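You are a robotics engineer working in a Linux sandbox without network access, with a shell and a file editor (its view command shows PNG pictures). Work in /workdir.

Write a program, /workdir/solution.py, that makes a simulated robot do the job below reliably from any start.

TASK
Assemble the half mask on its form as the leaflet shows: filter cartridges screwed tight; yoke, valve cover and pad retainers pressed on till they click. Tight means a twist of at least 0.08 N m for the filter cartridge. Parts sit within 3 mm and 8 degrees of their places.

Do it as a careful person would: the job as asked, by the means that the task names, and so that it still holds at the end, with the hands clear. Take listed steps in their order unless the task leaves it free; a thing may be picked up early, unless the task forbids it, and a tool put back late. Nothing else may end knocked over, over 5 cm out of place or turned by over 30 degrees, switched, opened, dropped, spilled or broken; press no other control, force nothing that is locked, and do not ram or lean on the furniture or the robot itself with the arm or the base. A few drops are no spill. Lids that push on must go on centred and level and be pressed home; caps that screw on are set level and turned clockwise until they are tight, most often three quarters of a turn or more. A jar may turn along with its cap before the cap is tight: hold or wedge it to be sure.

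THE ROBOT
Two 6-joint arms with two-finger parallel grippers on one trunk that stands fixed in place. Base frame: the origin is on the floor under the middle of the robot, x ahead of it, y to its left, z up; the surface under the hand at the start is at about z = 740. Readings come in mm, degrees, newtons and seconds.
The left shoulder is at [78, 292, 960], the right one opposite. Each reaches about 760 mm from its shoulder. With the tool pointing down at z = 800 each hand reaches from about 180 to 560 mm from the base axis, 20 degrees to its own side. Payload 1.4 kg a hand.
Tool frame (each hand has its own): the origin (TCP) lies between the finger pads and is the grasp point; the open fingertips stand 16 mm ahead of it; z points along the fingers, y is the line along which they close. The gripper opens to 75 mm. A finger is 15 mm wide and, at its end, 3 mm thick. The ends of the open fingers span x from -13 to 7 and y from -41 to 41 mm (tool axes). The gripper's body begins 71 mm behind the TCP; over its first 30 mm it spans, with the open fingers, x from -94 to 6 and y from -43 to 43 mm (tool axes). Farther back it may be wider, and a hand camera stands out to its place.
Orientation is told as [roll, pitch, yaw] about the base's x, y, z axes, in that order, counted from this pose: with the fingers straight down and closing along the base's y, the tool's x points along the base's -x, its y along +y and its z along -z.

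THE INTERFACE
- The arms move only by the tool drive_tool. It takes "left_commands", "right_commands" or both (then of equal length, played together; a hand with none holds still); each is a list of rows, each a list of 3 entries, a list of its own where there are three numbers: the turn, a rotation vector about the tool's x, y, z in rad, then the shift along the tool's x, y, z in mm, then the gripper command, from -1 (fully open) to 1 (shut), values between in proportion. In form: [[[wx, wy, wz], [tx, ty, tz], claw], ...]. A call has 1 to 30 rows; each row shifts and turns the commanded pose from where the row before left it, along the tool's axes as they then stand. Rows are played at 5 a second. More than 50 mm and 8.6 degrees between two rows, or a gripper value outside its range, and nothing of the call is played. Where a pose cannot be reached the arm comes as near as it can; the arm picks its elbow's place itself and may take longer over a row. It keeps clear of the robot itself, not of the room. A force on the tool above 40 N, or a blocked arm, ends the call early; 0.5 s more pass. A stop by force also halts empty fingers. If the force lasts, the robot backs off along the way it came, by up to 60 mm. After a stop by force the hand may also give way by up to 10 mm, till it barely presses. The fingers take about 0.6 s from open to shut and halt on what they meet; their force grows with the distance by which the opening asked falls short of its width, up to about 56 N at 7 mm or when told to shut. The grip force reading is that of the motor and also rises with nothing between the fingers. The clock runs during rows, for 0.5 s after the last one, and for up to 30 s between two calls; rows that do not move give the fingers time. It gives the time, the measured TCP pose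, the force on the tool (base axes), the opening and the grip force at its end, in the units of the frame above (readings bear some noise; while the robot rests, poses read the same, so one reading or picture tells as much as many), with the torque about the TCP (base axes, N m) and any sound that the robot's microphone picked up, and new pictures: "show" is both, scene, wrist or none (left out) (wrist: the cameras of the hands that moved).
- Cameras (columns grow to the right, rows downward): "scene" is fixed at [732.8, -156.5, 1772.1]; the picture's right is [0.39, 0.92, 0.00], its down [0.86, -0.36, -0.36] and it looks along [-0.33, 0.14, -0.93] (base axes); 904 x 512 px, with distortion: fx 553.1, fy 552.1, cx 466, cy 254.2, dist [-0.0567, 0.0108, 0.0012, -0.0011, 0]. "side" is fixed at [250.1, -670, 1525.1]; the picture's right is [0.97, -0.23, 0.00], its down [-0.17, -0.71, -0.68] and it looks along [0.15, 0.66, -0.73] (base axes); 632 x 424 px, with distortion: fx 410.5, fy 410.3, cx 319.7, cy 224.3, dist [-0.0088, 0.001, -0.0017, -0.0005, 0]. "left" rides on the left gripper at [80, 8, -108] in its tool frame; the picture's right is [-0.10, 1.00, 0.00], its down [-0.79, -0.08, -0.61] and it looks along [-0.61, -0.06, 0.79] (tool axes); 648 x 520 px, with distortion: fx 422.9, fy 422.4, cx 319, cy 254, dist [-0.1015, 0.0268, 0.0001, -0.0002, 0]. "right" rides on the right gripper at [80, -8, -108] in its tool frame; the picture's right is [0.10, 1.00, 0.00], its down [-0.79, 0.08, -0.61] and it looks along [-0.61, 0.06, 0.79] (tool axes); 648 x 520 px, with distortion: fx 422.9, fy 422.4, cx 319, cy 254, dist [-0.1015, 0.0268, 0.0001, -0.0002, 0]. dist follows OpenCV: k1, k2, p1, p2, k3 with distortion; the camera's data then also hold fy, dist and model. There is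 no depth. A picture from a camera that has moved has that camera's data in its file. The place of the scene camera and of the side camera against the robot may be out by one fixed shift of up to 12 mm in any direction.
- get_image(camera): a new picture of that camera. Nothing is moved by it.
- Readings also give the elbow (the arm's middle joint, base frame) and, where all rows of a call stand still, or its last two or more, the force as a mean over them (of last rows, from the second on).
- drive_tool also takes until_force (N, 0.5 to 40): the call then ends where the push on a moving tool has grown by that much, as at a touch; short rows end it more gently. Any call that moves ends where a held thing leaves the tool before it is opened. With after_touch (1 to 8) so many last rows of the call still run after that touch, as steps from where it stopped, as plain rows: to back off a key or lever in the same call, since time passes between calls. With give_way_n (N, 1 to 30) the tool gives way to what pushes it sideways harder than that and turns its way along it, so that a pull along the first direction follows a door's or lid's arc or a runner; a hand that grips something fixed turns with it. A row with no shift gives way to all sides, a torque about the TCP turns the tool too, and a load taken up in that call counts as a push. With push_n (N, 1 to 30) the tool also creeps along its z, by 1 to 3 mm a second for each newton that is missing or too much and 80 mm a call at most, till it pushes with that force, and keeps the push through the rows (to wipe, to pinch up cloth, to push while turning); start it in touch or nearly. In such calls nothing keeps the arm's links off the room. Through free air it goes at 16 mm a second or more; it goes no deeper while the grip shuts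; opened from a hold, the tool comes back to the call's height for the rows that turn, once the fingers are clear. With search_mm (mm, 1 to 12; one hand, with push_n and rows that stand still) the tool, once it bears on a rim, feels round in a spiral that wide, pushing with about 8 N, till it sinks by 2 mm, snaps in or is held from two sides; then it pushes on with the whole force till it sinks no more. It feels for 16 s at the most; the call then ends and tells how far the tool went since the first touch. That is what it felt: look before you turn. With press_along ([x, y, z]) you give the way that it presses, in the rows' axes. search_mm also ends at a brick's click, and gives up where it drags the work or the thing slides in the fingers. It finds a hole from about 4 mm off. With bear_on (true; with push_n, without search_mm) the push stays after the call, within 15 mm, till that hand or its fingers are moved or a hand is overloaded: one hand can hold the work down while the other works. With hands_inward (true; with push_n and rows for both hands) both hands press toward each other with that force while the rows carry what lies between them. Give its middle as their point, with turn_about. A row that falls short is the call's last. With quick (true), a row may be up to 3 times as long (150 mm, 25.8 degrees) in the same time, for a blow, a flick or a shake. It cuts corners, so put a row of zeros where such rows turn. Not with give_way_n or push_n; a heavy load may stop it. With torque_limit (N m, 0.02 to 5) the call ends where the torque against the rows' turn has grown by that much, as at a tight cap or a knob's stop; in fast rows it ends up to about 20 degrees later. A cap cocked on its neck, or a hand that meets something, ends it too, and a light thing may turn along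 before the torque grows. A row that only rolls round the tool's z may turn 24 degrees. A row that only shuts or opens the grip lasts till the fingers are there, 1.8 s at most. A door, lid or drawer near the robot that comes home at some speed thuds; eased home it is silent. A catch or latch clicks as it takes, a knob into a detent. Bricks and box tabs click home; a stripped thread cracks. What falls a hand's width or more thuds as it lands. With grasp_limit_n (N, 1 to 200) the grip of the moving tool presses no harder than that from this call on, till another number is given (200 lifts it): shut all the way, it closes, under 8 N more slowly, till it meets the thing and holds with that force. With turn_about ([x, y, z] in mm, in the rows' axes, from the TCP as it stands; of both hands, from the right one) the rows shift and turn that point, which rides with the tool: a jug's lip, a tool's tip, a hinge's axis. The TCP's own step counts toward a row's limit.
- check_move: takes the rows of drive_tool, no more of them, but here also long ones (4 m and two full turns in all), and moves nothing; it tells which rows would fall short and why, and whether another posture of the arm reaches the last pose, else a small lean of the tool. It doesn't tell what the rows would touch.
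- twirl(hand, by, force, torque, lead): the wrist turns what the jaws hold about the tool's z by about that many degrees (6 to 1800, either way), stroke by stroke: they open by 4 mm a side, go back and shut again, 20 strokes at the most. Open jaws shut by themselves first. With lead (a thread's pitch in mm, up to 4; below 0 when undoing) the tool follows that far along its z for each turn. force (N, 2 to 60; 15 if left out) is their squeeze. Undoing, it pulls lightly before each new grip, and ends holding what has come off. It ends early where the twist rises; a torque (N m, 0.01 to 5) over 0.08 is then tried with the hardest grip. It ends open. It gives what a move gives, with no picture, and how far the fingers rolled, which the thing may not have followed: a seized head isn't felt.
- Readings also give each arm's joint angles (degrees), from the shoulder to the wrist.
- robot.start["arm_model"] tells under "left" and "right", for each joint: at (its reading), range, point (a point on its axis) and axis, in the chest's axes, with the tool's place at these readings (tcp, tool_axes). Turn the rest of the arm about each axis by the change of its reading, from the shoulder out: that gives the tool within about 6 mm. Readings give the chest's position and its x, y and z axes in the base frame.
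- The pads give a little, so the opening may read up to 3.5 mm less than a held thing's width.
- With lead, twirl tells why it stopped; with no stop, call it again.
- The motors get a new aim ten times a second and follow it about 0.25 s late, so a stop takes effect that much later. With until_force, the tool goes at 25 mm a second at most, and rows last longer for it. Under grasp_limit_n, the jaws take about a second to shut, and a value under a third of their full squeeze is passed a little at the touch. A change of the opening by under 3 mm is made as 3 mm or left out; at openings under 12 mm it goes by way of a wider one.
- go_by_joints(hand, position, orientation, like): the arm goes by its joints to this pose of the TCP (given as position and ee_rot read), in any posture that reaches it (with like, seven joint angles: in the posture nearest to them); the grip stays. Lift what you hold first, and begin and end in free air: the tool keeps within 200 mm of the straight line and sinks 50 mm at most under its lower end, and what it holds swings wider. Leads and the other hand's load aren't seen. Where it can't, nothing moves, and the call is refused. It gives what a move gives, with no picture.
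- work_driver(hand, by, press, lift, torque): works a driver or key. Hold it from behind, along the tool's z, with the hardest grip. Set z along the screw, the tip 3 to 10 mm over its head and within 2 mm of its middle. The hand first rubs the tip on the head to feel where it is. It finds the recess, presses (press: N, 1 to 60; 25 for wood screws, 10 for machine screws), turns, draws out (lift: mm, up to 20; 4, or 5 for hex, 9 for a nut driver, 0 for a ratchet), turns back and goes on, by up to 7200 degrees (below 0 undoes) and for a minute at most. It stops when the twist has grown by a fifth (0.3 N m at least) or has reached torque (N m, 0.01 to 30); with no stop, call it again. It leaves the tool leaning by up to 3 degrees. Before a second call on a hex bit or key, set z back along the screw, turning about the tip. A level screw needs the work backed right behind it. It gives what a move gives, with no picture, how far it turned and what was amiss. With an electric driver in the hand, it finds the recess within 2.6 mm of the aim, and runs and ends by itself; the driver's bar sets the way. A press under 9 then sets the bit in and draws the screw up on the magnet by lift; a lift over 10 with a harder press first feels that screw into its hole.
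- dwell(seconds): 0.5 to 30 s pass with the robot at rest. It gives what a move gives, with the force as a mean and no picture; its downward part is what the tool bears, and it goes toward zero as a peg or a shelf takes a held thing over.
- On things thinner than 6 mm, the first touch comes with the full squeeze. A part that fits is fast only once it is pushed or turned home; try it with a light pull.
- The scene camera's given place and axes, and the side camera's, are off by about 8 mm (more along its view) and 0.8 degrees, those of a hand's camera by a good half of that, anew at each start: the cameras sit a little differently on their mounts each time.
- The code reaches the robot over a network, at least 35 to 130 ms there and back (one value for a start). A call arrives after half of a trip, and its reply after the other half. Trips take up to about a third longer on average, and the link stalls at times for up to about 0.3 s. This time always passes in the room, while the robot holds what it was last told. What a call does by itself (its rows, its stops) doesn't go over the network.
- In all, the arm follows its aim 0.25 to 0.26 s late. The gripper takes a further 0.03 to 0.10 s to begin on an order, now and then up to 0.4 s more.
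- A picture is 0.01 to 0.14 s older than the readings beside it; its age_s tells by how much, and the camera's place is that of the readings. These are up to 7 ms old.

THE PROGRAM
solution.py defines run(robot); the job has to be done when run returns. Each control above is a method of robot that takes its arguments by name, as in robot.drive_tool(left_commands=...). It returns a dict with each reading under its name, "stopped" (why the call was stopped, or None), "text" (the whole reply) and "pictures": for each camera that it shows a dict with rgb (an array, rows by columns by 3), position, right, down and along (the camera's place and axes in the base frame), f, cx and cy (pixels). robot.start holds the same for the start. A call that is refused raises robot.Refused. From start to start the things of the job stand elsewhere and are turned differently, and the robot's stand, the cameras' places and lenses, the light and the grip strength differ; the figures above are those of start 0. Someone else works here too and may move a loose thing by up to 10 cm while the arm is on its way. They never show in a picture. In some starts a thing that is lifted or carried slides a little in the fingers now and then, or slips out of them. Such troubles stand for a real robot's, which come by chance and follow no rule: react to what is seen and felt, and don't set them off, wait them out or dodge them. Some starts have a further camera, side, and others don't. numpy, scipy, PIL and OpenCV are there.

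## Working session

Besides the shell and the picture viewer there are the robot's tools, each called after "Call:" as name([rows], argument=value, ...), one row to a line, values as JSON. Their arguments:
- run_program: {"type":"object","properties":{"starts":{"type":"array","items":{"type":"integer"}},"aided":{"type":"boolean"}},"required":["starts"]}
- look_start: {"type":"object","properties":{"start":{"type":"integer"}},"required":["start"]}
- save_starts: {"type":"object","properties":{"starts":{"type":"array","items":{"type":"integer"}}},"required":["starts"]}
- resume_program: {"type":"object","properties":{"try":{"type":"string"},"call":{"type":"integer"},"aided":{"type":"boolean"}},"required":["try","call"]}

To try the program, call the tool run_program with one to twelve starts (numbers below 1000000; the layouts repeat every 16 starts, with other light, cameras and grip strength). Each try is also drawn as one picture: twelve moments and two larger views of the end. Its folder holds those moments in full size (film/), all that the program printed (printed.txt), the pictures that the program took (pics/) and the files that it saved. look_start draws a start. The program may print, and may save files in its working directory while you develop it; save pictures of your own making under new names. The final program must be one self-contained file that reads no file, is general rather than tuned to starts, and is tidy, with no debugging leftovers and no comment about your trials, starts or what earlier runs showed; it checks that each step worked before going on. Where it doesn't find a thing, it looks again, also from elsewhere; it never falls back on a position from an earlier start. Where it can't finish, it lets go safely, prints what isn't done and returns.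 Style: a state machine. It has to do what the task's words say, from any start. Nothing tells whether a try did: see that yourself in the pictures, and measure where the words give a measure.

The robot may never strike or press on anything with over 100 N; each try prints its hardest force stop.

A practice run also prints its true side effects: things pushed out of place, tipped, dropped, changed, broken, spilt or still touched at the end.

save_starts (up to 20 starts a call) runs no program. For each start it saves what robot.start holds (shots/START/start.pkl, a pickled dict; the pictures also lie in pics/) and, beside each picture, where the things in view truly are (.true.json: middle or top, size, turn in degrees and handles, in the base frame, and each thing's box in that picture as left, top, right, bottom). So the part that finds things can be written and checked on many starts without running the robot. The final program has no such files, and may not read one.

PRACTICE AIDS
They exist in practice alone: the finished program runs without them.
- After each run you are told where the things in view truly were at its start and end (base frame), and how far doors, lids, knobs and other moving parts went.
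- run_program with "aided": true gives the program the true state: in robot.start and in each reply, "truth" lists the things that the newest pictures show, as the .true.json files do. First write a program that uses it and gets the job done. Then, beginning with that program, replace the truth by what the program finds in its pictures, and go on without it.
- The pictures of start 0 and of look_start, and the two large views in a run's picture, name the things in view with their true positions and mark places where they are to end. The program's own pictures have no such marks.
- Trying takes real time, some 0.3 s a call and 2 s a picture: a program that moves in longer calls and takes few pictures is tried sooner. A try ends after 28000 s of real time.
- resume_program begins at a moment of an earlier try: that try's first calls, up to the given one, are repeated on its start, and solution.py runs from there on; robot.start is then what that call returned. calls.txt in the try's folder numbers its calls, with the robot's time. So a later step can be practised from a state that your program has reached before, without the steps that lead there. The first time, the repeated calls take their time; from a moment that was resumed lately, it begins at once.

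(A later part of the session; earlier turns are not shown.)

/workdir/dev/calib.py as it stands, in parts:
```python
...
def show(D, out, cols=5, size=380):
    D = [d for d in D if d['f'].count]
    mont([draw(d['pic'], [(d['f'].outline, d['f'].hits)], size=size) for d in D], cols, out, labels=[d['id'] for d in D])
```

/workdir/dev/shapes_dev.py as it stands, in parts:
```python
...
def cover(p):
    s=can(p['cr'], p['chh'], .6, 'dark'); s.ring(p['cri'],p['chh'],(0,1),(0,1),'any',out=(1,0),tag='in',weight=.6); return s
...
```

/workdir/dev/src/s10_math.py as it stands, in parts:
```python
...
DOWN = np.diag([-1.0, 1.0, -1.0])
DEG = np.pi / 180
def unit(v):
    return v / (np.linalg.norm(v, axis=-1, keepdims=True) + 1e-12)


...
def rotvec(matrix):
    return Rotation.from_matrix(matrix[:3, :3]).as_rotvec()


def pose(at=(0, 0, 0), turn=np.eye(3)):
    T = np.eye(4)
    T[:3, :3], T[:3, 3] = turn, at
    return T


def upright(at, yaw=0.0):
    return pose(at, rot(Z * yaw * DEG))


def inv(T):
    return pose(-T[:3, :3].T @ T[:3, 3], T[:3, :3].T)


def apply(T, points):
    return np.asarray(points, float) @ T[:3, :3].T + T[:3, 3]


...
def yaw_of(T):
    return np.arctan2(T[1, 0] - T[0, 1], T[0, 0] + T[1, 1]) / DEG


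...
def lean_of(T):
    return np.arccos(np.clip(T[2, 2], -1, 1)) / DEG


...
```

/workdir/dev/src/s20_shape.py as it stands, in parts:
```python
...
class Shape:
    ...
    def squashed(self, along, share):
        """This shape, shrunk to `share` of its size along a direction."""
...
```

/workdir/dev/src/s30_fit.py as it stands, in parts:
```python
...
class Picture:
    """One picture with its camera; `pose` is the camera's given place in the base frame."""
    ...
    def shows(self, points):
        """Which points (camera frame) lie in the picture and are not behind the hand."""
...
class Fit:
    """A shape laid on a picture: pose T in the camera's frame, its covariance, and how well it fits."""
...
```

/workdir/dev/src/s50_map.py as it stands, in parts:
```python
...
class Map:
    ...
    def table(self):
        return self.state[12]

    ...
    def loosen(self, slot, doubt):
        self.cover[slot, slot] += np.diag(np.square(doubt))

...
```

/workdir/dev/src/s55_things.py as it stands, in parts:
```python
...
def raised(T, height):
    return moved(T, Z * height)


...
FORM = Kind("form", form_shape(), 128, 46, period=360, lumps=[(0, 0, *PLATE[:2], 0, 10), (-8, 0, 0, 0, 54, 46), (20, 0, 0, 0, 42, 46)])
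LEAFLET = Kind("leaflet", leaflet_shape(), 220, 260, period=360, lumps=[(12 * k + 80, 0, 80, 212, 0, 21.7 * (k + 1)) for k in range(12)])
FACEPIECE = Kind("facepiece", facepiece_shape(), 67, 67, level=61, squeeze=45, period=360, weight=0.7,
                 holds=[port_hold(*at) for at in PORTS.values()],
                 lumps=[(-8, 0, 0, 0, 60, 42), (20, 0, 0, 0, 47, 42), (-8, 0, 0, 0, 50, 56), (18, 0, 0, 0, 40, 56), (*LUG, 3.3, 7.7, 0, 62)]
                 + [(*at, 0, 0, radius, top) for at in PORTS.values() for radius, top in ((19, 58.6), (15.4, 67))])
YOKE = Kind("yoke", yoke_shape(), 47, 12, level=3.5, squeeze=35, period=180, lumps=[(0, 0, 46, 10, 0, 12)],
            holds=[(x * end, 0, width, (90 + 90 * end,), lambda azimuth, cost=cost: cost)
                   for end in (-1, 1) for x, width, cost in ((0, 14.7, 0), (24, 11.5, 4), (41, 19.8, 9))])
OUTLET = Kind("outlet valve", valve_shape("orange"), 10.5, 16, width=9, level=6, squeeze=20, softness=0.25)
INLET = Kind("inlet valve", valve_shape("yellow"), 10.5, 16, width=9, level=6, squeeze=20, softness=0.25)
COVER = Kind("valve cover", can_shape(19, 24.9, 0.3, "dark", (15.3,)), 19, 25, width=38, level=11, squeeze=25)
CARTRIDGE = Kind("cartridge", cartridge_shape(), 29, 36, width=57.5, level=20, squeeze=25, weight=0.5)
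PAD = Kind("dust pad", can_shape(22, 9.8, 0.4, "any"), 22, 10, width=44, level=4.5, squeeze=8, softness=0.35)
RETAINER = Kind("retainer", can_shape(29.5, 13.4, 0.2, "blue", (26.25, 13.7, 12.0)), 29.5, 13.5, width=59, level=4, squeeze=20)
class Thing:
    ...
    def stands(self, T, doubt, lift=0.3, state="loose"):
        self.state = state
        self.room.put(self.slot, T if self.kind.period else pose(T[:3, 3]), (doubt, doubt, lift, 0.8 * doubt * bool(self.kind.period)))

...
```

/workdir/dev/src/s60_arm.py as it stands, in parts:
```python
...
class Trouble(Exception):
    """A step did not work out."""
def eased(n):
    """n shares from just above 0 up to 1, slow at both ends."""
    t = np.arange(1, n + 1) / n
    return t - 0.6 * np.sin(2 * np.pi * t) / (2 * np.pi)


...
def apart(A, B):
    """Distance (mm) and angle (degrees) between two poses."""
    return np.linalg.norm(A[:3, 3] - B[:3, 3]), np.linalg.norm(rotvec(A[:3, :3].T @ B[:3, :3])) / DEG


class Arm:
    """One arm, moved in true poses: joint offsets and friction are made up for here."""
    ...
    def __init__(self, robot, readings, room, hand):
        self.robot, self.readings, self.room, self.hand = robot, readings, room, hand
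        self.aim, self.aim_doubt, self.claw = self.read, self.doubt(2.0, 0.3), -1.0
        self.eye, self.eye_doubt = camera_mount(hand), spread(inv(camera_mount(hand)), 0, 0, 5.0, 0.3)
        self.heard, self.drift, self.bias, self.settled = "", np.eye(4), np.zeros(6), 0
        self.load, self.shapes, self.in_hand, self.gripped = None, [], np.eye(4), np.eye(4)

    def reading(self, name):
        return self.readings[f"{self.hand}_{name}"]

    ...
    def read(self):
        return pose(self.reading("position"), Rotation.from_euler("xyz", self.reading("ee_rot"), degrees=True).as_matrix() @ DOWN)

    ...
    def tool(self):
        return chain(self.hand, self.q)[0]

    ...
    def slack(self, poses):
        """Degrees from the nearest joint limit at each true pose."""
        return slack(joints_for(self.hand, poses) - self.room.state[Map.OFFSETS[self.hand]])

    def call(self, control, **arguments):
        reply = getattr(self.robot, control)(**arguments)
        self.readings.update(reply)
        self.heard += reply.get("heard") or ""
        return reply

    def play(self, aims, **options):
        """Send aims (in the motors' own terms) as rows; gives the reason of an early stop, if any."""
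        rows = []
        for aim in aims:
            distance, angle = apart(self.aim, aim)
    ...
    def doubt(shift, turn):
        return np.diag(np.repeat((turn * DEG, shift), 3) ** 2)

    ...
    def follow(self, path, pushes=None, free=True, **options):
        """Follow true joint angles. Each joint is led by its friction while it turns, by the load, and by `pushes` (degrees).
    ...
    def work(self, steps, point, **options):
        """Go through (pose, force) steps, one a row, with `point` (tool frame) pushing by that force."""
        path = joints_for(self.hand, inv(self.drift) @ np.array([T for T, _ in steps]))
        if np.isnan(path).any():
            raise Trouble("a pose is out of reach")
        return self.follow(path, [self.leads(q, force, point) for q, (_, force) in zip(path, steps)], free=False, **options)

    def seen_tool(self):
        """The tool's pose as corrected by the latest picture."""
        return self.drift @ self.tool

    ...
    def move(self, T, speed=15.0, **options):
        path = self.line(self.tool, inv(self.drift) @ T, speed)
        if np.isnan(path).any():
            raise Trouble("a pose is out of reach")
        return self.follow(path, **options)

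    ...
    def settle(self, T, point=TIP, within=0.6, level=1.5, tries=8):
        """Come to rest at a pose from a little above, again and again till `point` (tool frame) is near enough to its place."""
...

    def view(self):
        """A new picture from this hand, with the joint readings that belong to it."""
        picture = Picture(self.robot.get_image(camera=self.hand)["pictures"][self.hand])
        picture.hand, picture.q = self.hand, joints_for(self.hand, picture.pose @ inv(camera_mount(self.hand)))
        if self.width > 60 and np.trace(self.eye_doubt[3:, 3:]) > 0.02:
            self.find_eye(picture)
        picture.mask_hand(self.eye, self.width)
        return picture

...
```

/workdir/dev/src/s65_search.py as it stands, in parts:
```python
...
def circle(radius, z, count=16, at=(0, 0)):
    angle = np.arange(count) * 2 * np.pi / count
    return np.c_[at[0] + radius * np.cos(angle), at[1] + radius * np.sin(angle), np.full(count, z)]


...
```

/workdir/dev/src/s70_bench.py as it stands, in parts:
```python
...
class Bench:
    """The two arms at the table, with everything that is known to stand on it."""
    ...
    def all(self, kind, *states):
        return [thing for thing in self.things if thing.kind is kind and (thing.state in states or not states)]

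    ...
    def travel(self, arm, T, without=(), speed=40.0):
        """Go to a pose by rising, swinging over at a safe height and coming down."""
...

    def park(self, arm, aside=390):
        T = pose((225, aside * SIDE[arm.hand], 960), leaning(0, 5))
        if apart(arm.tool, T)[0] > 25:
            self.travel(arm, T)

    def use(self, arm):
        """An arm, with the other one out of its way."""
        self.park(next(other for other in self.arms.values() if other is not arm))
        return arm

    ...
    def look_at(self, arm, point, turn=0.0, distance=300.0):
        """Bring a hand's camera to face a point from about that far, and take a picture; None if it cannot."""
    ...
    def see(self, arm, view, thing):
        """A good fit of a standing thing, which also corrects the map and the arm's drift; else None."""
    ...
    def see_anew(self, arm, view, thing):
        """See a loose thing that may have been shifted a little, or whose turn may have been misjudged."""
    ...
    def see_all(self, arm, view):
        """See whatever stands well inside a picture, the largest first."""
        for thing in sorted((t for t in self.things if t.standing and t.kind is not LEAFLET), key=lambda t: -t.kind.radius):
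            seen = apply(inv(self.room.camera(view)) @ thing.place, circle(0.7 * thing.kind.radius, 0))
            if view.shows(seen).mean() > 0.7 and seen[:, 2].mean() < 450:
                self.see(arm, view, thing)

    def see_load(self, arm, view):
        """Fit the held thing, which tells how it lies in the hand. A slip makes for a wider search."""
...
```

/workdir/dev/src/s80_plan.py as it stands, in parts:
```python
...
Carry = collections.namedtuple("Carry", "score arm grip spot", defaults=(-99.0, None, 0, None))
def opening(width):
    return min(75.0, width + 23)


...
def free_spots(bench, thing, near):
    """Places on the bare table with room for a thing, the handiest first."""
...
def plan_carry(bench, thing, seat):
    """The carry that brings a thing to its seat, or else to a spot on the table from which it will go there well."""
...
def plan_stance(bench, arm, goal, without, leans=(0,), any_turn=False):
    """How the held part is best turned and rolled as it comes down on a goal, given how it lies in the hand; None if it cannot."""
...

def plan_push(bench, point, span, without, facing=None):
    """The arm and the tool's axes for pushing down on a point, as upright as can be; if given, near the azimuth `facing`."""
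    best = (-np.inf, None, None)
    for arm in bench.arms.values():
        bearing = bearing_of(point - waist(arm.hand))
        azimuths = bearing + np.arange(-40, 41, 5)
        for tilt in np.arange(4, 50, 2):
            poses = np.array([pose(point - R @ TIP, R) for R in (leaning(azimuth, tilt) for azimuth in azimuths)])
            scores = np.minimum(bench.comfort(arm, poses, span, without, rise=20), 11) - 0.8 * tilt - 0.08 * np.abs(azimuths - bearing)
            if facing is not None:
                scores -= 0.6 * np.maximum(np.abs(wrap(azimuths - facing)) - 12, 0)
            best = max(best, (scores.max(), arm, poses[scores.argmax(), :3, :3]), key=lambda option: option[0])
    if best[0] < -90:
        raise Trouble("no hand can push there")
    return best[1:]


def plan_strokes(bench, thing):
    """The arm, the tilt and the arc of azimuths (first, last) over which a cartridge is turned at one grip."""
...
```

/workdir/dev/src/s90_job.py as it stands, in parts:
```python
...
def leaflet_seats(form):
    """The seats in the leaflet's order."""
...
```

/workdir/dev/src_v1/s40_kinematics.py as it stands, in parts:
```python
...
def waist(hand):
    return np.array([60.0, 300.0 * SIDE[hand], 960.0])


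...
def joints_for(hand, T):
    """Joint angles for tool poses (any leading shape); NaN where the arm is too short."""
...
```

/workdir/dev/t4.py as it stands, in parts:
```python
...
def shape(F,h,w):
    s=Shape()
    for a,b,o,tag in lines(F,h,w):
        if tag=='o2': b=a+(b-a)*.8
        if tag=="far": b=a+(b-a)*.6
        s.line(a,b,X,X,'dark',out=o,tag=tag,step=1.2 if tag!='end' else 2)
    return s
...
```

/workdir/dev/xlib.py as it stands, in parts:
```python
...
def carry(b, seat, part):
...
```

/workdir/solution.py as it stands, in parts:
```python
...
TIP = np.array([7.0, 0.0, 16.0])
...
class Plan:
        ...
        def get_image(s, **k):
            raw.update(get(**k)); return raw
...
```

```bash
cd /workdir/dev; python - <<'E'
import re
p='src/s60_arm.py'; s=open(p).read()
s=s.replace('''        self.heard += reply.get("heard") or ""
        return reply
''','''        self.heard += reply.get("heard") or ""
        if self.load and self.width < 0.6 * self.held_width:
            thing, self.load = self.load, None
            thing.state, self.aim, self.aim_doubt = "missing", self.read, self.doubt(10.0, 2.0)
            raise Trouble(f"the {thing.kind.name} slipped out of the fingers")
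        return reply
''')
s=s.replace('''self.load, self.shapes, self.in_hand, self.gripped = None, [], np.eye(4), np.eye(4)''','''self.load, self.held_width, self.shapes, self.in_hand, self.gripped = None, 0.0, [], np.eye(4), np.eye(4)''')
s=s.replace('''    def view(self):''','''    def take(self, thing, grip, width):
        """Shut the fingers on a thing that stands between them."""
        kind, in_hand = thing.kind, inv(self.seen_tool()) @ thing.place
        self.grip(0, grasp_limit_n=kind.squeeze)
        if not (1 - kind.softness) * width - 5 < self.width < width + 4:
            raise Trouble(f"the fingers did not meet the {kind.name}")
        in_hand[1, 3] = inv(grip)[1, 3]
        self.load, self.held_width, self.in_hand, self.gripped, thing.state = thing, self.width, in_hand, in_hand, "held"
        self.shapes = [kind.shape.squashed(in_hand[1, :3], share) for share in np.arange(1, 0.999 - kind.softness, -0.025)]

    def let_go(self, play):
        """Open by `play` mm more than the held thing's own width."""
        width, self.load = self.width / (1 - self.load.kind.softness), None
        self.grip(width + play)

    def view(self):''')
s=s.replace('''picture = Picture(self.robot.get_image(camera=self.hand)["pictures"][self.hand])''','''picture = Picture(self.call("get_image", camera=self.hand)["pictures"][self.hand])''')
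open(p,'w').write(s)
E
cat >> src/s90_job.py <<'E'


State = enum.Enum("State", "SURVEY CALIBRATE CHOOSE FETCH STAGE OFFER INSPECT PRESS SCREW RECOVER FINISH END")


class Job:
    """The state machine. Each state is a method that gives the next state; a Trouble leads to RECOVER."""

    PATIENCE = 8

    def __init__(self, robot):
        self.robot = robot
        self.bench = Bench(robot, [FORM, LEAFLET, FACEPIECE, YOKE, OUTLET, INLET, INLET, COVER] + 2 * [CARTRIDGE, PAD, RETAINER])
        self.seats = leaflet_seats(self.bench.all(FORM)[0])
        self.state, self.calibrated = State.SURVEY, False
        self.arm, self.thing, self.carry, self.clicked = None, None, None, False

    @property
    def seat(self):
        return next((seat for seat in self.seats if not seat.done), None)

    def step(self):
        try:
            self.state = getattr(self, self.state.name.lower())()
        except (Trouble, self.robot.Refused) as trouble:
            print(f"{self.state.name}: {trouble}")
            if self.state is State.FINISH:
                self.state = State.END
            elif self.seat is None or self.seat.troubles >= self.PATIENCE:
                self.state = State.FINISH
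            else:
                self.seat.troubles += 1
                self.state = State.RECOVER

    # ---- finding the parts

    def survey(self):
        self.bench.survey([kind for kind in (FORM, self.seat.kind) if not self.bench.all(kind, "fixed") or kind is not FORM])
        if not self.bench.all(FORM, "fixed"):
            raise Trouble("the form is not to be seen")
        return State.CHOOSE if self.calibrated else State.CALIBRATE

    def calibrate(self):
        """Each hand looks at the form from several sides, which tells its camera's place and its joints' offsets."""
        bench, form = self.bench, self.bench.all(FORM)[0]
        for arm in bench.arms.values():
            found = 0
            for turn, distance in ((0, 290), (-35, 270), (35, 250)):
                view = bench.look_at(arm, raised(form.place, 20)[:3, 3], turn, distance)
                found += bool(view and form in bench.see_all(arm, view))
            if not found:
                raise Trouble("the form is not where it seemed to be")
        self.calibrated = True
        return State.CHOOSE

    def choose(self):
        seat = self.seat
        if seat is None:
            return State.FINISH
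        if seat.part:
            return State.INSPECT
        plans = [(plan_carry(self.bench, thing, seat), thing) for thing in self.bench.all(seat.kind, "loose")]
        if not plans:
            raise Trouble(f"no {seat.kind.name} is to be seen")
        self.carry, self.thing = max(plans, key=lambda plan: plan[0].score)
        if self.carry.score < -90:
            raise Trouble(f"the {seat.kind.name} is out of reach")
        self.arm = self.bench.use(self.carry.arm)
        return State.FETCH

    # ---- carrying

    def fetch(self):
        bench, arm, thing = self.bench, self.arm, self.thing
        kind, planned = thing.kind, thing.place
        grip, width, over = kind.grips[self.carry.grip], kind.widths[self.carry.grip], kind.height - kind.level
        arm.grip(opening(width))
        bench.approach(arm, thing.place @ grip, over + 45)
        if not bench.see_anew(arm, arm.view(), thing):
            bench.mirages.append((kind, thing.place[:3, 3]))
            thing.state = "missing"
            raise Trouble(f"the {kind.name} is not where it was")
        if np.any(np.greater(apart(planned, thing.place), 6)):
            return State.CHOOSE
        for height in (over + 8, 0, 0, 0, 0):
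            if apart(arm.seen_tool(), thing.place @ grip)[0] < 1.5:
                break
            arm.settle(raised(thing.place @ grip, height), within=2.5 if height else 1.0, level=3.0 if height else 1.3, tries=4)
            thing.loosen(0.3)
            if not bench.see(arm, arm.view(), thing) and height:
                raise Trouble(f"the {kind.name} is not where it was")
        arm.take(thing, grip, width)
        arm.move(raised(arm.seen_tool(), 25), speed=8)
        bench.see_load(arm, arm.view())
        return State.OFFER if self.carry.spot is None else State.STAGE

    def stage(self):
        """Set the held part down on the table, where it can be gripped anew."""
        bench, arm, thing, spot = self.bench, self.arm, self.arm.load, self.carry.spot
        stance = plan_stance(bench, arm, spot, [])
        if stance is None:
            stance = plan_stance(bench, arm, spot, [], any_turn=True)
        if stance is None:
            raise Trouble(f"the {thing.kind.name} cannot be set down")
        bench.approach(arm, spot @ stance @ inv(arm.in_hand), 22)
        bench.see_load(arm, arm.view())
        arm.move(raised(spot, -5) @ stance @ inv(arm.in_hand), speed=3, free=False)
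        place = arm.seen_tool() @ arm.in_hand
        arm.let_go(16)
        thing.stands(upright((*place[:2, 3], bench.room.table), yaw_of(place)), 2.5)
        arm.move(raised(arm.seen_tool(), 28), speed=5)
        bench.see_anew(arm, arm.view(), thing)
        return State.CHOOSE

    def sight(self):
        """The held part's pose against its seat, both from one picture."""
        bench, arm, seat = self.bench, self.arm, self.seat
        for _ in range(3):
            view = arm.view()
            base, load = bench.see(arm, view, seat.base.part), bench.see_load(arm, view)
            if base and load:
                return inv(seat.place) @ arm.seen_tool() @ arm.in_hand
            seat.base.part.loosen(2, 0.5)
        raise Trouble(f"the {seat.kind.name} or its seat is not to be seen")

    def align(self, stance, height):
        """Bring the held part to rest right over its seat."""
        arm, seat = self.arm, self.seat
        for tries in range(9):
            arm.settle(raised(seat.place, height) @ stance @ inv(arm.in_hand), arm.in_hand[:3, 3], seat.within, 2.0)
            miss = self.sight()[:3, 3] - height * Z
            if np.hypot(*miss[:2]) < seat.within + 0.04 * tries and abs(miss[2]) < 2.8:
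                return
        raise Trouble(f"the {seat.kind.name} does not come to rest over its seat")

    def offer(self):
        """Put the held part on its seat. A cartridge is let go just over its thread, which would else catch it with a jolt."""
        bench, arm, seat = self.bench, self.arm, self.seat
        stance = plan_stance(bench, arm, seat.place, [seat.base.part], seat.leans)
        if stance is None:
            raise Trouble(f"the {seat.kind.name} lies badly in the hand")
        seat.base.part.loosen(0.5, 0.2)
        bench.approach(arm, seat.place @ stance @ inv(arm.in_hand), seat.mouth + 20)
        if seat.screwed:
            arm.grip(0, grasp_limit_n=10)
        self.sight()
        arm.heard = ""
        for _ in range(6):
            self.align(stance, seat.mouth + 5)
            if seat.screwed:
                break
            arm.move(raised(seat.place, seat.rest - 3) @ stance @ inv(arm.in_hand), speed=3, free=False)
            lie = self.sight()
            if lie[2, 3] < min(seat.mouth - 2.2, seat.rest + 2.5 + 0.25 * lean_of(stance)) and lean_of(lie) < 5 + lean_of(stance):
                break
            arm.move(raised(arm.seen_tool(), 12), speed=4)
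        else:
            raise Trouble(f"the {seat.kind.name} does not go on")
        seat.part = arm.load
        arm.let_go(5 if seat.screwed else 11)
        seat.part.stands(raised(seat.place, seat.rest), 1, 2, "fixed")
        if seat.screwed:
            arm.grip(68)
        arm.move(raised(arm.seen_tool(), 25), speed=4)
        self.clicked = "snap" in arm.heard
        return State.INSPECT

    # ---- checking and fastening

    def measure(self, seat, arm, view):
        """A placed part's offset from its seat, both from one picture; None if either does not show."""
        seat.base.part.loosen(0.5, 0.2)
        seat.part.stands(raised(seat.place, seat.rest / 2), 1.5, 1 + seat.rest / 2, "fixed")
        base, part = self.bench.see(arm, view, seat.base.part), self.bench.see(arm, view, seat.part)
        return inv(base.T @ seat.local) @ part.T if base and part else None

    def inspect(self):
        bench, arm, seat = self.bench, self.arm, self.seat
        for turn in (None, 0, 35, -35):
            view = arm.view() if turn is None else bench.look_at(arm, seat.place[:3, 3], turn, 210)
            lie = view and self.measure(seat, arm, view)
            if lie is not None and np.hypot(*lie[:2, 3]) < 2.5 and lie[2, 3] < seat.rest + 2.2:
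                break
        else:
            seat.part.state, seat.part = "missing", None
            raise Trouble(f"the {seat.kind.name} is not on its seat")
        if seat.screwed or seat.span:
            return State.SCREW if seat.screwed else State.PRESS
        seat.done = True
        return State.CHOOSE

    def press(self):
        """Push with the fingertips, ever harder, till the part clicks."""
        bench, seat = self.bench, self.seat
        part, height = seat.part, seat.kind.height + seat.rest
        arm, axes = plan_push(bench, apply(seat.place, Z * height), seat.span, [part, seat.base.part],
                              yaw_of(seat.base.part.place) if seat.kind.period else None)
        self.arm = bench.use(arm)

        def at(rise):
            return pose(apply(seat.place, Z * (height + rise)) - axes @ TIP, axes)

        arm.grip(seat.span)
        bench.approach(arm, at(0), 16)
        for _ in range(2):
            if not bench.see(arm, arm.view(), seat.base.part):
                raise Trouble(f"the seat of the {seat.kind.name} is not to be seen")
            arm.settle(at(5), TIP, 1.0, 2.5)
        arm.heard = ""
        arm.move(at(-1), speed=3, free=False)
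        T, force, stop = at(-1), 0, None
        way = -Z + np.tan(5 * DEG) * unit((T[:3, 3] - waist(arm.hand)) * (1, 1, 0))
        for aim in (6, 10, 13, 16, 19, 22, 25, 30, 38):
            stop, force = arm.work([(T, way * f) for f in np.linspace(force, aim, 4)[1:]], TIP), aim
            if stop or "snap" in arm.heard or self.clicked and force > 12:
                break
        if not stop:
            arm.work([(T, way * f) for f in np.linspace(force, 0, 8)[1:]], TIP)
        arm.move(at(25))
        self.clicked |= "snap" in arm.heard
        lie = self.measure(seat, arm, arm.view())
        if not self.clicked or lie is None:
            raise Trouble(f"the {seat.kind.name} did not click home")
        seat.done = True
        return State.CHOOSE

    def screw(self):
        """Turn a cartridge clockwise, stroke by stroke, till the twist stops the hand twice at the same place."""
        bench, seat = self.bench, self.seat
        part = seat.part
        arm, tilt, first, last = plan_strokes(bench, part)
        self.arm, home = bench.use(arm), part.kind.grip(0, 0, 0, tilt)
        point = apply(inv(home), 28 * Z)

        def at(azimuth):
            return upright(part.place[:3, 3], azimuth) @ home

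        def stroke():
            start = yaw_of(arm.seen_tool() @ inv(home))
            arm.grip(0, grasp_limit_n=12)
            if abs(arm.width - part.kind.width + 1.5) > 5:
                raise Trouble("the fingers did not meet the cartridge")
            azimuths = start + (last - start) * eased(int(abs(last - start) / 3.6) + 1)
            arm.work([(at(start), -Z * force) for force in (2, 4)], point)
            stop = arm.work([(at(azimuth), -4 * Z) for azimuth in azimuths], point, torque_limit=0.25)
            end = yaw_of(arm.seen_tool() @ inv(home))
            if not stop:
                arm.work([(at(end), -Z * force) for force in (2, 0)], point)
            arm.grip(68)
            arm.follow(joints_for(arm.hand, inv(arm.drift) @ np.array([at(a) for a in end + (first - end) * eased(int(abs(first - end) / 6) + 2)])))
            return start - end, stop

        arm.grip(68)
        bench.approach(arm, at(first), 28)
        turned_by, stops = 0.0, 0
        while stops < 2:
            lie = self.measure(seat, arm, arm.view())
            if lie is None or turned_by > 1300:
                raise Trouble("the cartridge does not draw down its thread")
            arm.settle(at(first), within=1.0, level=2.0, tries=3)
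            angle, stop = stroke()
            turned_by, stops = turned_by + angle, (stops + 1 if angle < 25 else 1) if stop else 0
        arm.move(raised(arm.seen_tool(), 28), speed=6)
        lie = self.measure(seat, arm, arm.view())
        if lie is None or lie[2, 3] > 2:
            raise Trouble("the cartridge is stuck over its seat")
        seat.done = True
        return State.CHOOSE

    # ---- troubles and the end

    def recover(self):
        """Back off; a part that is still in the hand goes down on the table."""
        bench = self.bench
        for arm in bench.arms.values():
            if arm.load:
                bench.back_off(arm)
                self.arm, self.carry = arm, Carry(spot=plan_spot(bench, arm))
                return State.STAGE
        if self.arm:
            self.arm.grip(min(75, self.arm.width + 12))
            bench.back_off(self.arm)
        return State.SURVEY

    def finish(self):
        for seat in self.seats:
            if not seat.done:
                print(f"Not done: the {seat.kind.name} is not fitted.")
        for arm in self.bench.arms.values():
            if arm.load:
                arm.let_go(12)
            self.bench.back_off(arm)
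            self.bench.park(arm)
        return State.END


def run(robot):
    job = Job(robot)
    while job.state is not State.END:
        job.step()
E
python - <<'E'
p='/workdir/dev/src/s70_bench.py'; s=open(p).read()
s=s.replace('''    def park(self, arm, aside=390):''','''    def approach(self, arm, T, height):
        """Travel to a height over a pose, or as near to that height as the arm reaches."""
        heights = [h for h in np.linspace(height, min(height, 20), 8) if arm.slack(raised(T, h)) > 0.5]
        if not heights:
            raise Trouble("a pose is out of reach")
        self.travel(arm, raised(T, heights[0]))

    def back_off(self, arm):
        """Rise from whatever the hand may touch."""
        arm.drift = np.eye(4)
        heights = [h for h in (30, 20, 10) if arm.slack(raised(arm.tool, h)) > 0]
        if heights and arm.tool[2, 3] < self.room.table + 150:
            arm.move(raised(arm.tool, heights[0]), speed=6)

    def park(self, arm, aside=390):''')
s=s.replace('''        """See whatever stands well inside a picture, the largest first."""
        for thing in''','''        """See whatever stands well inside a picture, the largest first; gives the things that were seen."""
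        found = []
        for thing in''')
s=s.replace('''            if view.shows(seen).mean() > 0.7 and seen[:, 2].mean() < 450:
                self.see(arm, view, thing)
''','''            if view.shows(seen).mean() > 0.7 and seen[:, 2].mean() < 450 and self.see(arm, view, thing):
                found.append(thing)
        return found
''')
open(p,'w').write(s)
p='/workdir/dev/src/s80_plan.py'; s=open(p).read()
s=s.replace('''def plan_push(''','''def plan_spot(bench, arm):
    """A spot on the table where the held part can be set down."""
    for at in free_spots(bench, arm.load, arm.tool[:2, 3]):
        if plan_stance(bench, arm, upright(at), [], any_turn=True) is not None:
            return upright(at)
    raise Trouble(f"there is no room for the {arm.load.kind.name}")


def plan_push(''')
open(p,'w').write(s)
E
cp dbg.py dbg_v1.py
cat > dbg.py <<'E'


# ---- debugging hooks (development only)
import pickle, time, io, traceback, os
np.set_printoptions(suppress=True, precision=2, linewidth=220)
DBG = dict(n=0, view=None, im=None, log=open('log.txt', 'w'), t0=time.time(), calls=0, t=0, truth=None, raw=None, step=0)
RESUME, STOP_AFTER = None, None
def log(*a):
    print(*a, file=DBG['log']); DBG['log'].flush()
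def _flush():
    if DBG['im'] is not None: cv2.imwrite('v%03d.jpg' % (DBG['n'] - 1), DBG['im'][::-1, ::-1, ::-1], [1, 80])
    DBG['im'] = None
_view = Arm.view
def view_(self):
    _flush(); v = _view(self); raw = DBG['raw']
    v.n = DBG['n']; DBG['n'] += 1; DBG['view'] = v
    DBG['im'] = cv2.resize((255 * (v.rgb / 255).clip(0, 1) ** .7).astype(np.uint8), None, fx=2, fy=2, interpolation=cv2.INTER_CUBIC)
    data = dict(raw['pictures'][self.hand]); rgb = data.pop('rgb')
    pickle.dump(dict(data=data, call=DBG['calls'], eye=self.eye, width=self.width, hand=self.hand, truth=raw.get('truth'), in_hand=self.in_hand, load=self.load and self.load.kind.name, tool=self.seen_tool(), gripped=self.gripped, room=(self.room.state.copy(), self.room.cover.astype(np.float32)),
                     things=[(t.kind.name, t.state) for t in DBG['job'].bench.things]), open('v%03d.pkl' % v.n, 'wb'))
    return v
Arm.view = view_
_fit = Fit.__init__
def fit_(self, picture, shape, *a, **k):
    _fit(self, picture, shape, *a, **k); DBG['fit'] = self
Fit.__init__ = fit_
def draw(f):
    if f.count and DBG['im'] is not None:
        for q, h in zip(f.outline.pixels, f.hits):
            cv2.circle(DBG['im'], tuple(np.rint((q * 2 + .5) * 4).astype(int)), 4, (0, 255, 0) if h > .5 else (255, 0, 0), -1, cv2.LINE_AA, 2)
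def fs(r=None): f = r or DBG['fit']; draw(f); return 's %.2f n %d sur %.1f' % (f.score, f.count, getattr(f, 'surprise', 0))
_see = Bench.see
def see_(self, arm, view, thing, *a, **k):
    r = _see(self, arm, view, thing, *a, **k)
    log('    v%03d see' % view.n, thing.kind.name, 'OK' if r else 'FAIL', fs(), 'at', thing.place[:3, 3].round(1), '%.1f' % yaw_of(thing.place), 'drift', (arm.seen_tool()[:3, 3] - arm.tool[:3, 3]).round(1)); return r
Bench.see = see_
_sl = Bench.see_load
def sl_(self, arm, view, *a, **k):
    old = arm.in_hand.copy(); r = _sl(self, arm, view, *a, **k)
    log('    v%03d load' % view.n, arm.load.kind.name, 'OK' if r else 'FAIL', fs(r), 'moved', (arm.in_hand[:3, 3] - old[:3, 3]).round(1), (rotvec(arm.in_hand @ inv(old)) / DEG).round(1), 'w %.1f' % arm.width); return r
Bench.see_load = sl_
_settle = Arm.settle
def settle_(self, T, point=TIP, *a, **k):
    n = self.settled; r = _settle(self, T, point, *a, **k); log('      settle', r, self.settled - n, (apply(self.seen_tool(), point) - apply(T, point)).round(1)); return r
Arm.settle = settle_
_work = Arm.work
def work_(self, steps, *a, **k):
    r = _work(self, steps, *a, **k); log('      work', len(steps), np.round(steps[-1][1], 1), 'F', self.reading('force'), 'T', self.reading('wrist_torque'), 'az %.0f' % yaw_of(self.tool @ pose(turn=DOWN)), r); return r
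Arm.work = work_
_sight = Job.sight
def sight_(self):
    E = _sight(self); log('   sight', E[:3, 3], (rotvec(E) / DEG).round(1)); return E
Job.sight = sight_
_measure = Job.measure
def measure_(self, seat, *a):
    E = _measure(self, seat, *a); log('   measure', seat.kind.name, None if E is None else E[:3, 3]); return E
Job.measure = measure_
def short(T=None, near=None):
    T = T or DBG['truth'] or []
    return ' '.join('%s:%d,%d,%d/%d/%d' % (''.join(w[:3] for w in t['name'].split()), *t['centre'], t['yaw'], t['tilt']) for t in T if t['centre'][2] > 768 or t['tilt'] > 3)
class Counting:
    def __init__(self, robot): self.r = robot; self.start = robot.start; self.Refused = robot.Refused
    def __getattr__(self, name):
        f = getattr(self.r, name)
        def g(**k):
            try: r = f(**k)
            except self.Refused as e: log('  REFUSED', name, e); raise
            DBG['calls'] += 1; DBG['raw'] = r; DBG['t'] = r.get('t', DBG['t'])
            if r.get('pictures'): DBG['truth'] = r.get('truth')
            if r.get('stopped'): log('  t=%.0f c%d STOPPED' % (DBG['t'], DBG['calls']), r['stopped'])
            extra = {k: v for k, v in r.items() if k not in ('pictures', 'text', 'truth', 't', 'stopped', 'stops so far') and not k.startswith(('left_', 'right_', 'chest', 'left joints', 'right joints'))}
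            if extra: log('  t=%.0f c%d reply' % (DBG['t'], DBG['calls']), extra)
            return r
        return g
def _ids(robot):
    ids = {'robot': robot}
    for n, v in globals().items():
        if isinstance(v, Kind) or isinstance(v, type) and n in ('Job', 'Bench', 'Arm', 'Map', 'Thing', 'Seat', 'Carry', 'State'): ids[n] = v
    ids.update({'State.' + s.name: s for s in State}); return ids
def save(job):
    names = {id(v): n for n, v in _ids(job.robot).items()}
    class P(pickle.Pickler):
        def persistent_id(self, o): return 'none' if isinstance(o, Shape) else names.get(id(o))
    job.bench.arms['left'].readings.pop('pictures', None); job.bench.arms['left'].readings.pop('truth', None)
    P(open('state_%d.pkl' % DBG['calls'], 'wb')).dump((job, DBG['calls'], DBG['t']))
def restore(robot, path):
    ids = dict(_ids(robot), none=None)
    class U(pickle.Unpickler):
        def persistent_load(self, n): return ids[n]
    job, DBG['calls'], DBG['t'] = U(open(path, 'rb')).load()
    fresh = Job(robot)
    for o, f in [(job, fresh), (job.bench, fresh.bench), *zip(job.seats, fresh.seats), *zip(job.bench.arms.values(), fresh.bench.arms.values()), *zip(job.bench.things, fresh.bench.things)]:
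        for k, v in vars(f).items():
            if k not in vars(o) or isinstance(o, Seat) and k in ('local', 'mouth', 'rest', 'within', 'span', 'leans'): setattr(o, k, v)
    for a in job.bench.arms.values():
        if a.load: a.shapes = [a.load.kind.shape.squashed(a.in_hand[1, :3], share) for share in np.arange(1, 0.999 - a.load.kind.softness, -0.025)]
    return job
_print = print
def run(robot):
    global print
    def print(*a, **k):
        _print(*a, **k)
        if not k: log('!!', *a)
    robot = Counting(robot)
    job = DBG['job'] = restore(robot, RESUME) if RESUME else Job(robot)
    while job.state is not State.END:
        save(job); seat = job.seat
        log('== c%d t%.0f wall %.0f cpu %.0f' % (DBG['calls'], DBG['t'], time.time() - DBG['t0'], time.process_time()), job.state.name, seat and seat.kind.name, job.arm and job.arm.hand, '|', short())
        state = job.state
        try: job.step()
        except Exception: log(traceback.format_exc()); _flush(); raise
        _flush()
        if state is State.CHOOSE and job.state is State.FETCH:
            c, k = job.carry, job.thing.kind; log('  plan', k.name, job.thing.place[:2, 3], '%.1f' % c.score, c.arm.hand, 'tilt', k.tilts[c.grip], 'w', k.widths[c.grip], 'spot', None if c.spot is None else c.spot[:2, 3])
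        if state is State.SURVEY: log('  things', ' | '.join('%s %s %d,%d' % (t.kind.name[:6], t.state[:3], *t.place[:2, 3]) for t in job.bench.things), 'clutter', len(job.bench.clutter or []))
        if state is State.CALIBRATE: log('  offsets', job.bench.room.state[:19], [a.eye[:3, 3] for a in job.bench.arms.values()])
        if STOP_AFTER and STOP_AFTER(job): break
    log('== end c%d t%.0f wall %.0f' % (DBG['calls'], DBG['t'], time.time() - DBG['t0']), 'done', sum(s.done for s in job.seats), 'troubles', [s.troubles for s in job.seats])
E
echo 'STOP_AFTER = lambda job: job.seats[0].done or sum(s.troubles for s in job.seats) > 2' > cfg.py
./build.sh dbg.py cfg.py; head -30 ../runs/036_start0/calls.txt | cut -c1-200; ls ../runs/036_start0 ../runs/036_start0/pics | head -40; df -h /workdir | tail -1
```

```text
1 3.7 s drive_tool
2 6.5 s drive_tool
3 6.6 s get_image
4 10.2 s drive_tool
5 10.2 s get_image
6 14.5 s drive_tool
7 14.6 s get_image
8 19.5 s drive_tool
9 24.1 s drive_tool
10 24.2 s get_image
11 27.9 s drive_tool
12 28.0 s get_image
13 32.9 s drive_tool
14 33.0 s get_image
15 35.4 s drive_tool
16 38.5 s drive_tool
17 38.5 s get_image
18 40.6 s drive_tool
19 41.6 s drive_tool
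20 42.6 s drive_tool
21 43.6 s drive_tool
22 43.6 s get_image
23 45.1 s drive_tool
24 45.2 s get_image
25 46.4 s drive_tool
26 47.4 s drive_tool
27 48.4 s drive_tool
28 49.4 s drive_tool
29 49.5 s get_image
30 50.7 s drive_tool
../runs/036_start0:
calls.txt
film
film.png
log.txt
mot.pkl
pics
printed.txt
solution.py
v000.jpg
v000.pkl
v001.jpg
v001.pkl
v002.jpg
v002.pkl
v003.jpg
v003.pkl
v004.jpg
v004.pkl
v005.jpg
v005.pkl
v006.jpg
v006.pkl

../runs/036_start0/pics:
459_right.json
459_right.png
462_right.json
462_right.png
469_right.json
469_right.png
478_right.json
478_right.png
485_right.json
485_right.png
496_right.json
496_right.png
505_right.json
505_right.png
512_right.json
/dev/vda        252G  3.2G   78G   4% /
```

Call:
run_program(starts=[1,2], aided=true)

```text
start 1: the program ran to its end; ended at 108 s after 60 calls; force stops 0; side effects: none; picture: runs/038_start1/film.png
truly, at the start (base frame, mm): mask facepiece middle [506.0, 289.0, 773.0], turned -43.0 degrees; inlet valve middle [543.0, 38.0, 748.0], turned -155.0 degrees; inlet valve middle [643.0, -25.0, 748.0], turned -124.0 degrees; outlet valve middle [573.0, 127.0, 748.0], turned -45.0 degrees; dust pad middle [560.0, -311.0, 745.0], turned -152.0 degrees; dust pad middle [270.0, -260.0, 745.0], turned -14.0 degrees; valve cover middle [272.0, 78.0, 752.0], turned -111.0 degrees; strap yoke middle [624.0, 222.0, 746.0], turned -95.0 degrees; filter cartridge middle [457.0, -241.0, 758.0], turned -162.0 degrees; pad retainer middle [462.0, -346.0, 747.0], turned 83.0 degrees; filter cartridge middle [359.0, -166.0, 758.0], turned -68.0 degrees; pad retainer middle [465.0, -464.0, 747.0], turned -10.0 degrees
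truly, at the end (base frame, mm): mask facepiece middle [554.0, -120.0, 783.0], turned -90.0 degrees; inlet valve middle [543.0, 38.0, 748.0], turned -155.0 degrees; inlet valve middle [643.0, -25.0, 748.0], turned -124.0 degrees; outlet valve middle [573.0, 127.0, 748.0], turned -45.0 degrees; dust pad middle [560.0, -311.0, 745.0], turned -152.0 degrees; dust pad middle [270.0, -260.0, 745.0], turned -14.0 degrees; valve cover middle [272.0, 78.0, 752.0], turned -111.0 degrees; strap yoke middle [624.0, 222.0, 746.0], turned -95.0 degrees; filter cartridge middle [457.0, -241.0, 758.0], turned -162.0 degrees; pad retainer middle [462.0, -346.0, 747.0], turned 83.0 degrees; filter cartridge middle [359.0, -166.0, 758.0], turned -68.0 degrees; pad retainer middle [465.0, -464.0, 747.0], turned -10.0 degrees; leaflet middle [810.0, -144.0, 873.0], turned -90.0 degrees

start 2: the program ran to its end; ended at 212 s after 90 calls; force stops 0; side effects: none; picture: runs/038_start2/film.png
truly, at the start (base frame, mm): mask facepiece middle [633.0, 300.0, 773.0], turned 149.0 degrees; inlet valve middle [327.0, 161.0, 748.0], turned -161.0 degrees; inlet valve middle [446.0, 60.0, 748.0], turned 131.0 degrees; outlet valve middle [335.0, -32.0, 748.0], turned -93.0 degrees; dust pad middle [288.0, -360.0, 745.0], turned -158.0 degrees; dust pad middle [359.0, -157.0, 745.0], turned -48.0 degrees; valve cover middle [373.0, 268.0, 752.0], turned 112.0 degrees; strap yoke middle [429.0, -10.0, 746.0], turned -168.0 degrees; filter cartridge middle [326.0, -487.0, 758.0], turned -140.0 degrees; pad retainer middle [625.0, -466.0, 747.0], turned -179.0 degrees; filter cartridge middle [360.0, -580.0, 758.0], turned -178.0 degrees; pad retainer middle [575.0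, -328.0, 747.0], turned 55.0 degrees
truly, at the end (base frame, mm): mask facepiece middle [481.0, 172.0, 773.0], turned -104.0 degrees; inlet valve middle [327.0, 161.0, 748.0], turned -161.0 degrees; inlet valve middle [446.0, 60.0, 748.0], turned 131.0 degrees; outlet valve middle [335.0, -32.0, 748.0], turned -93.0 degrees; dust pad middle [288.0, -360.0, 745.0], turned -158.0 degrees; dust pad middle [359.0, -157.0, 745.0], turned -48.0 degrees; valve cover middle [373.0, 268.0, 752.0], turned 112.0 degrees; strap yoke middle [429.0, -10.0, 746.0], turned -168.0 degrees; filter cartridge middle [326.0, -487.0, 758.0], turned -140.0 degrees; pad retainer middle [625.0, -466.0, 747.0], turned -179.0 degrees; filter cartridge middle [360.0, -580.0, 758.0], turned -178.0 degrees; pad retainer middle [575.0, -328.0, 747.0], turned 55.0 degrees; leaflet middle [797.0, -77.0, 873.0], turned -91.0 degrees
FETCH: the facepiece is not where it was
FETCH: the fingers did not meet the facepiece
FETCH: the facepiece is not where it was
```

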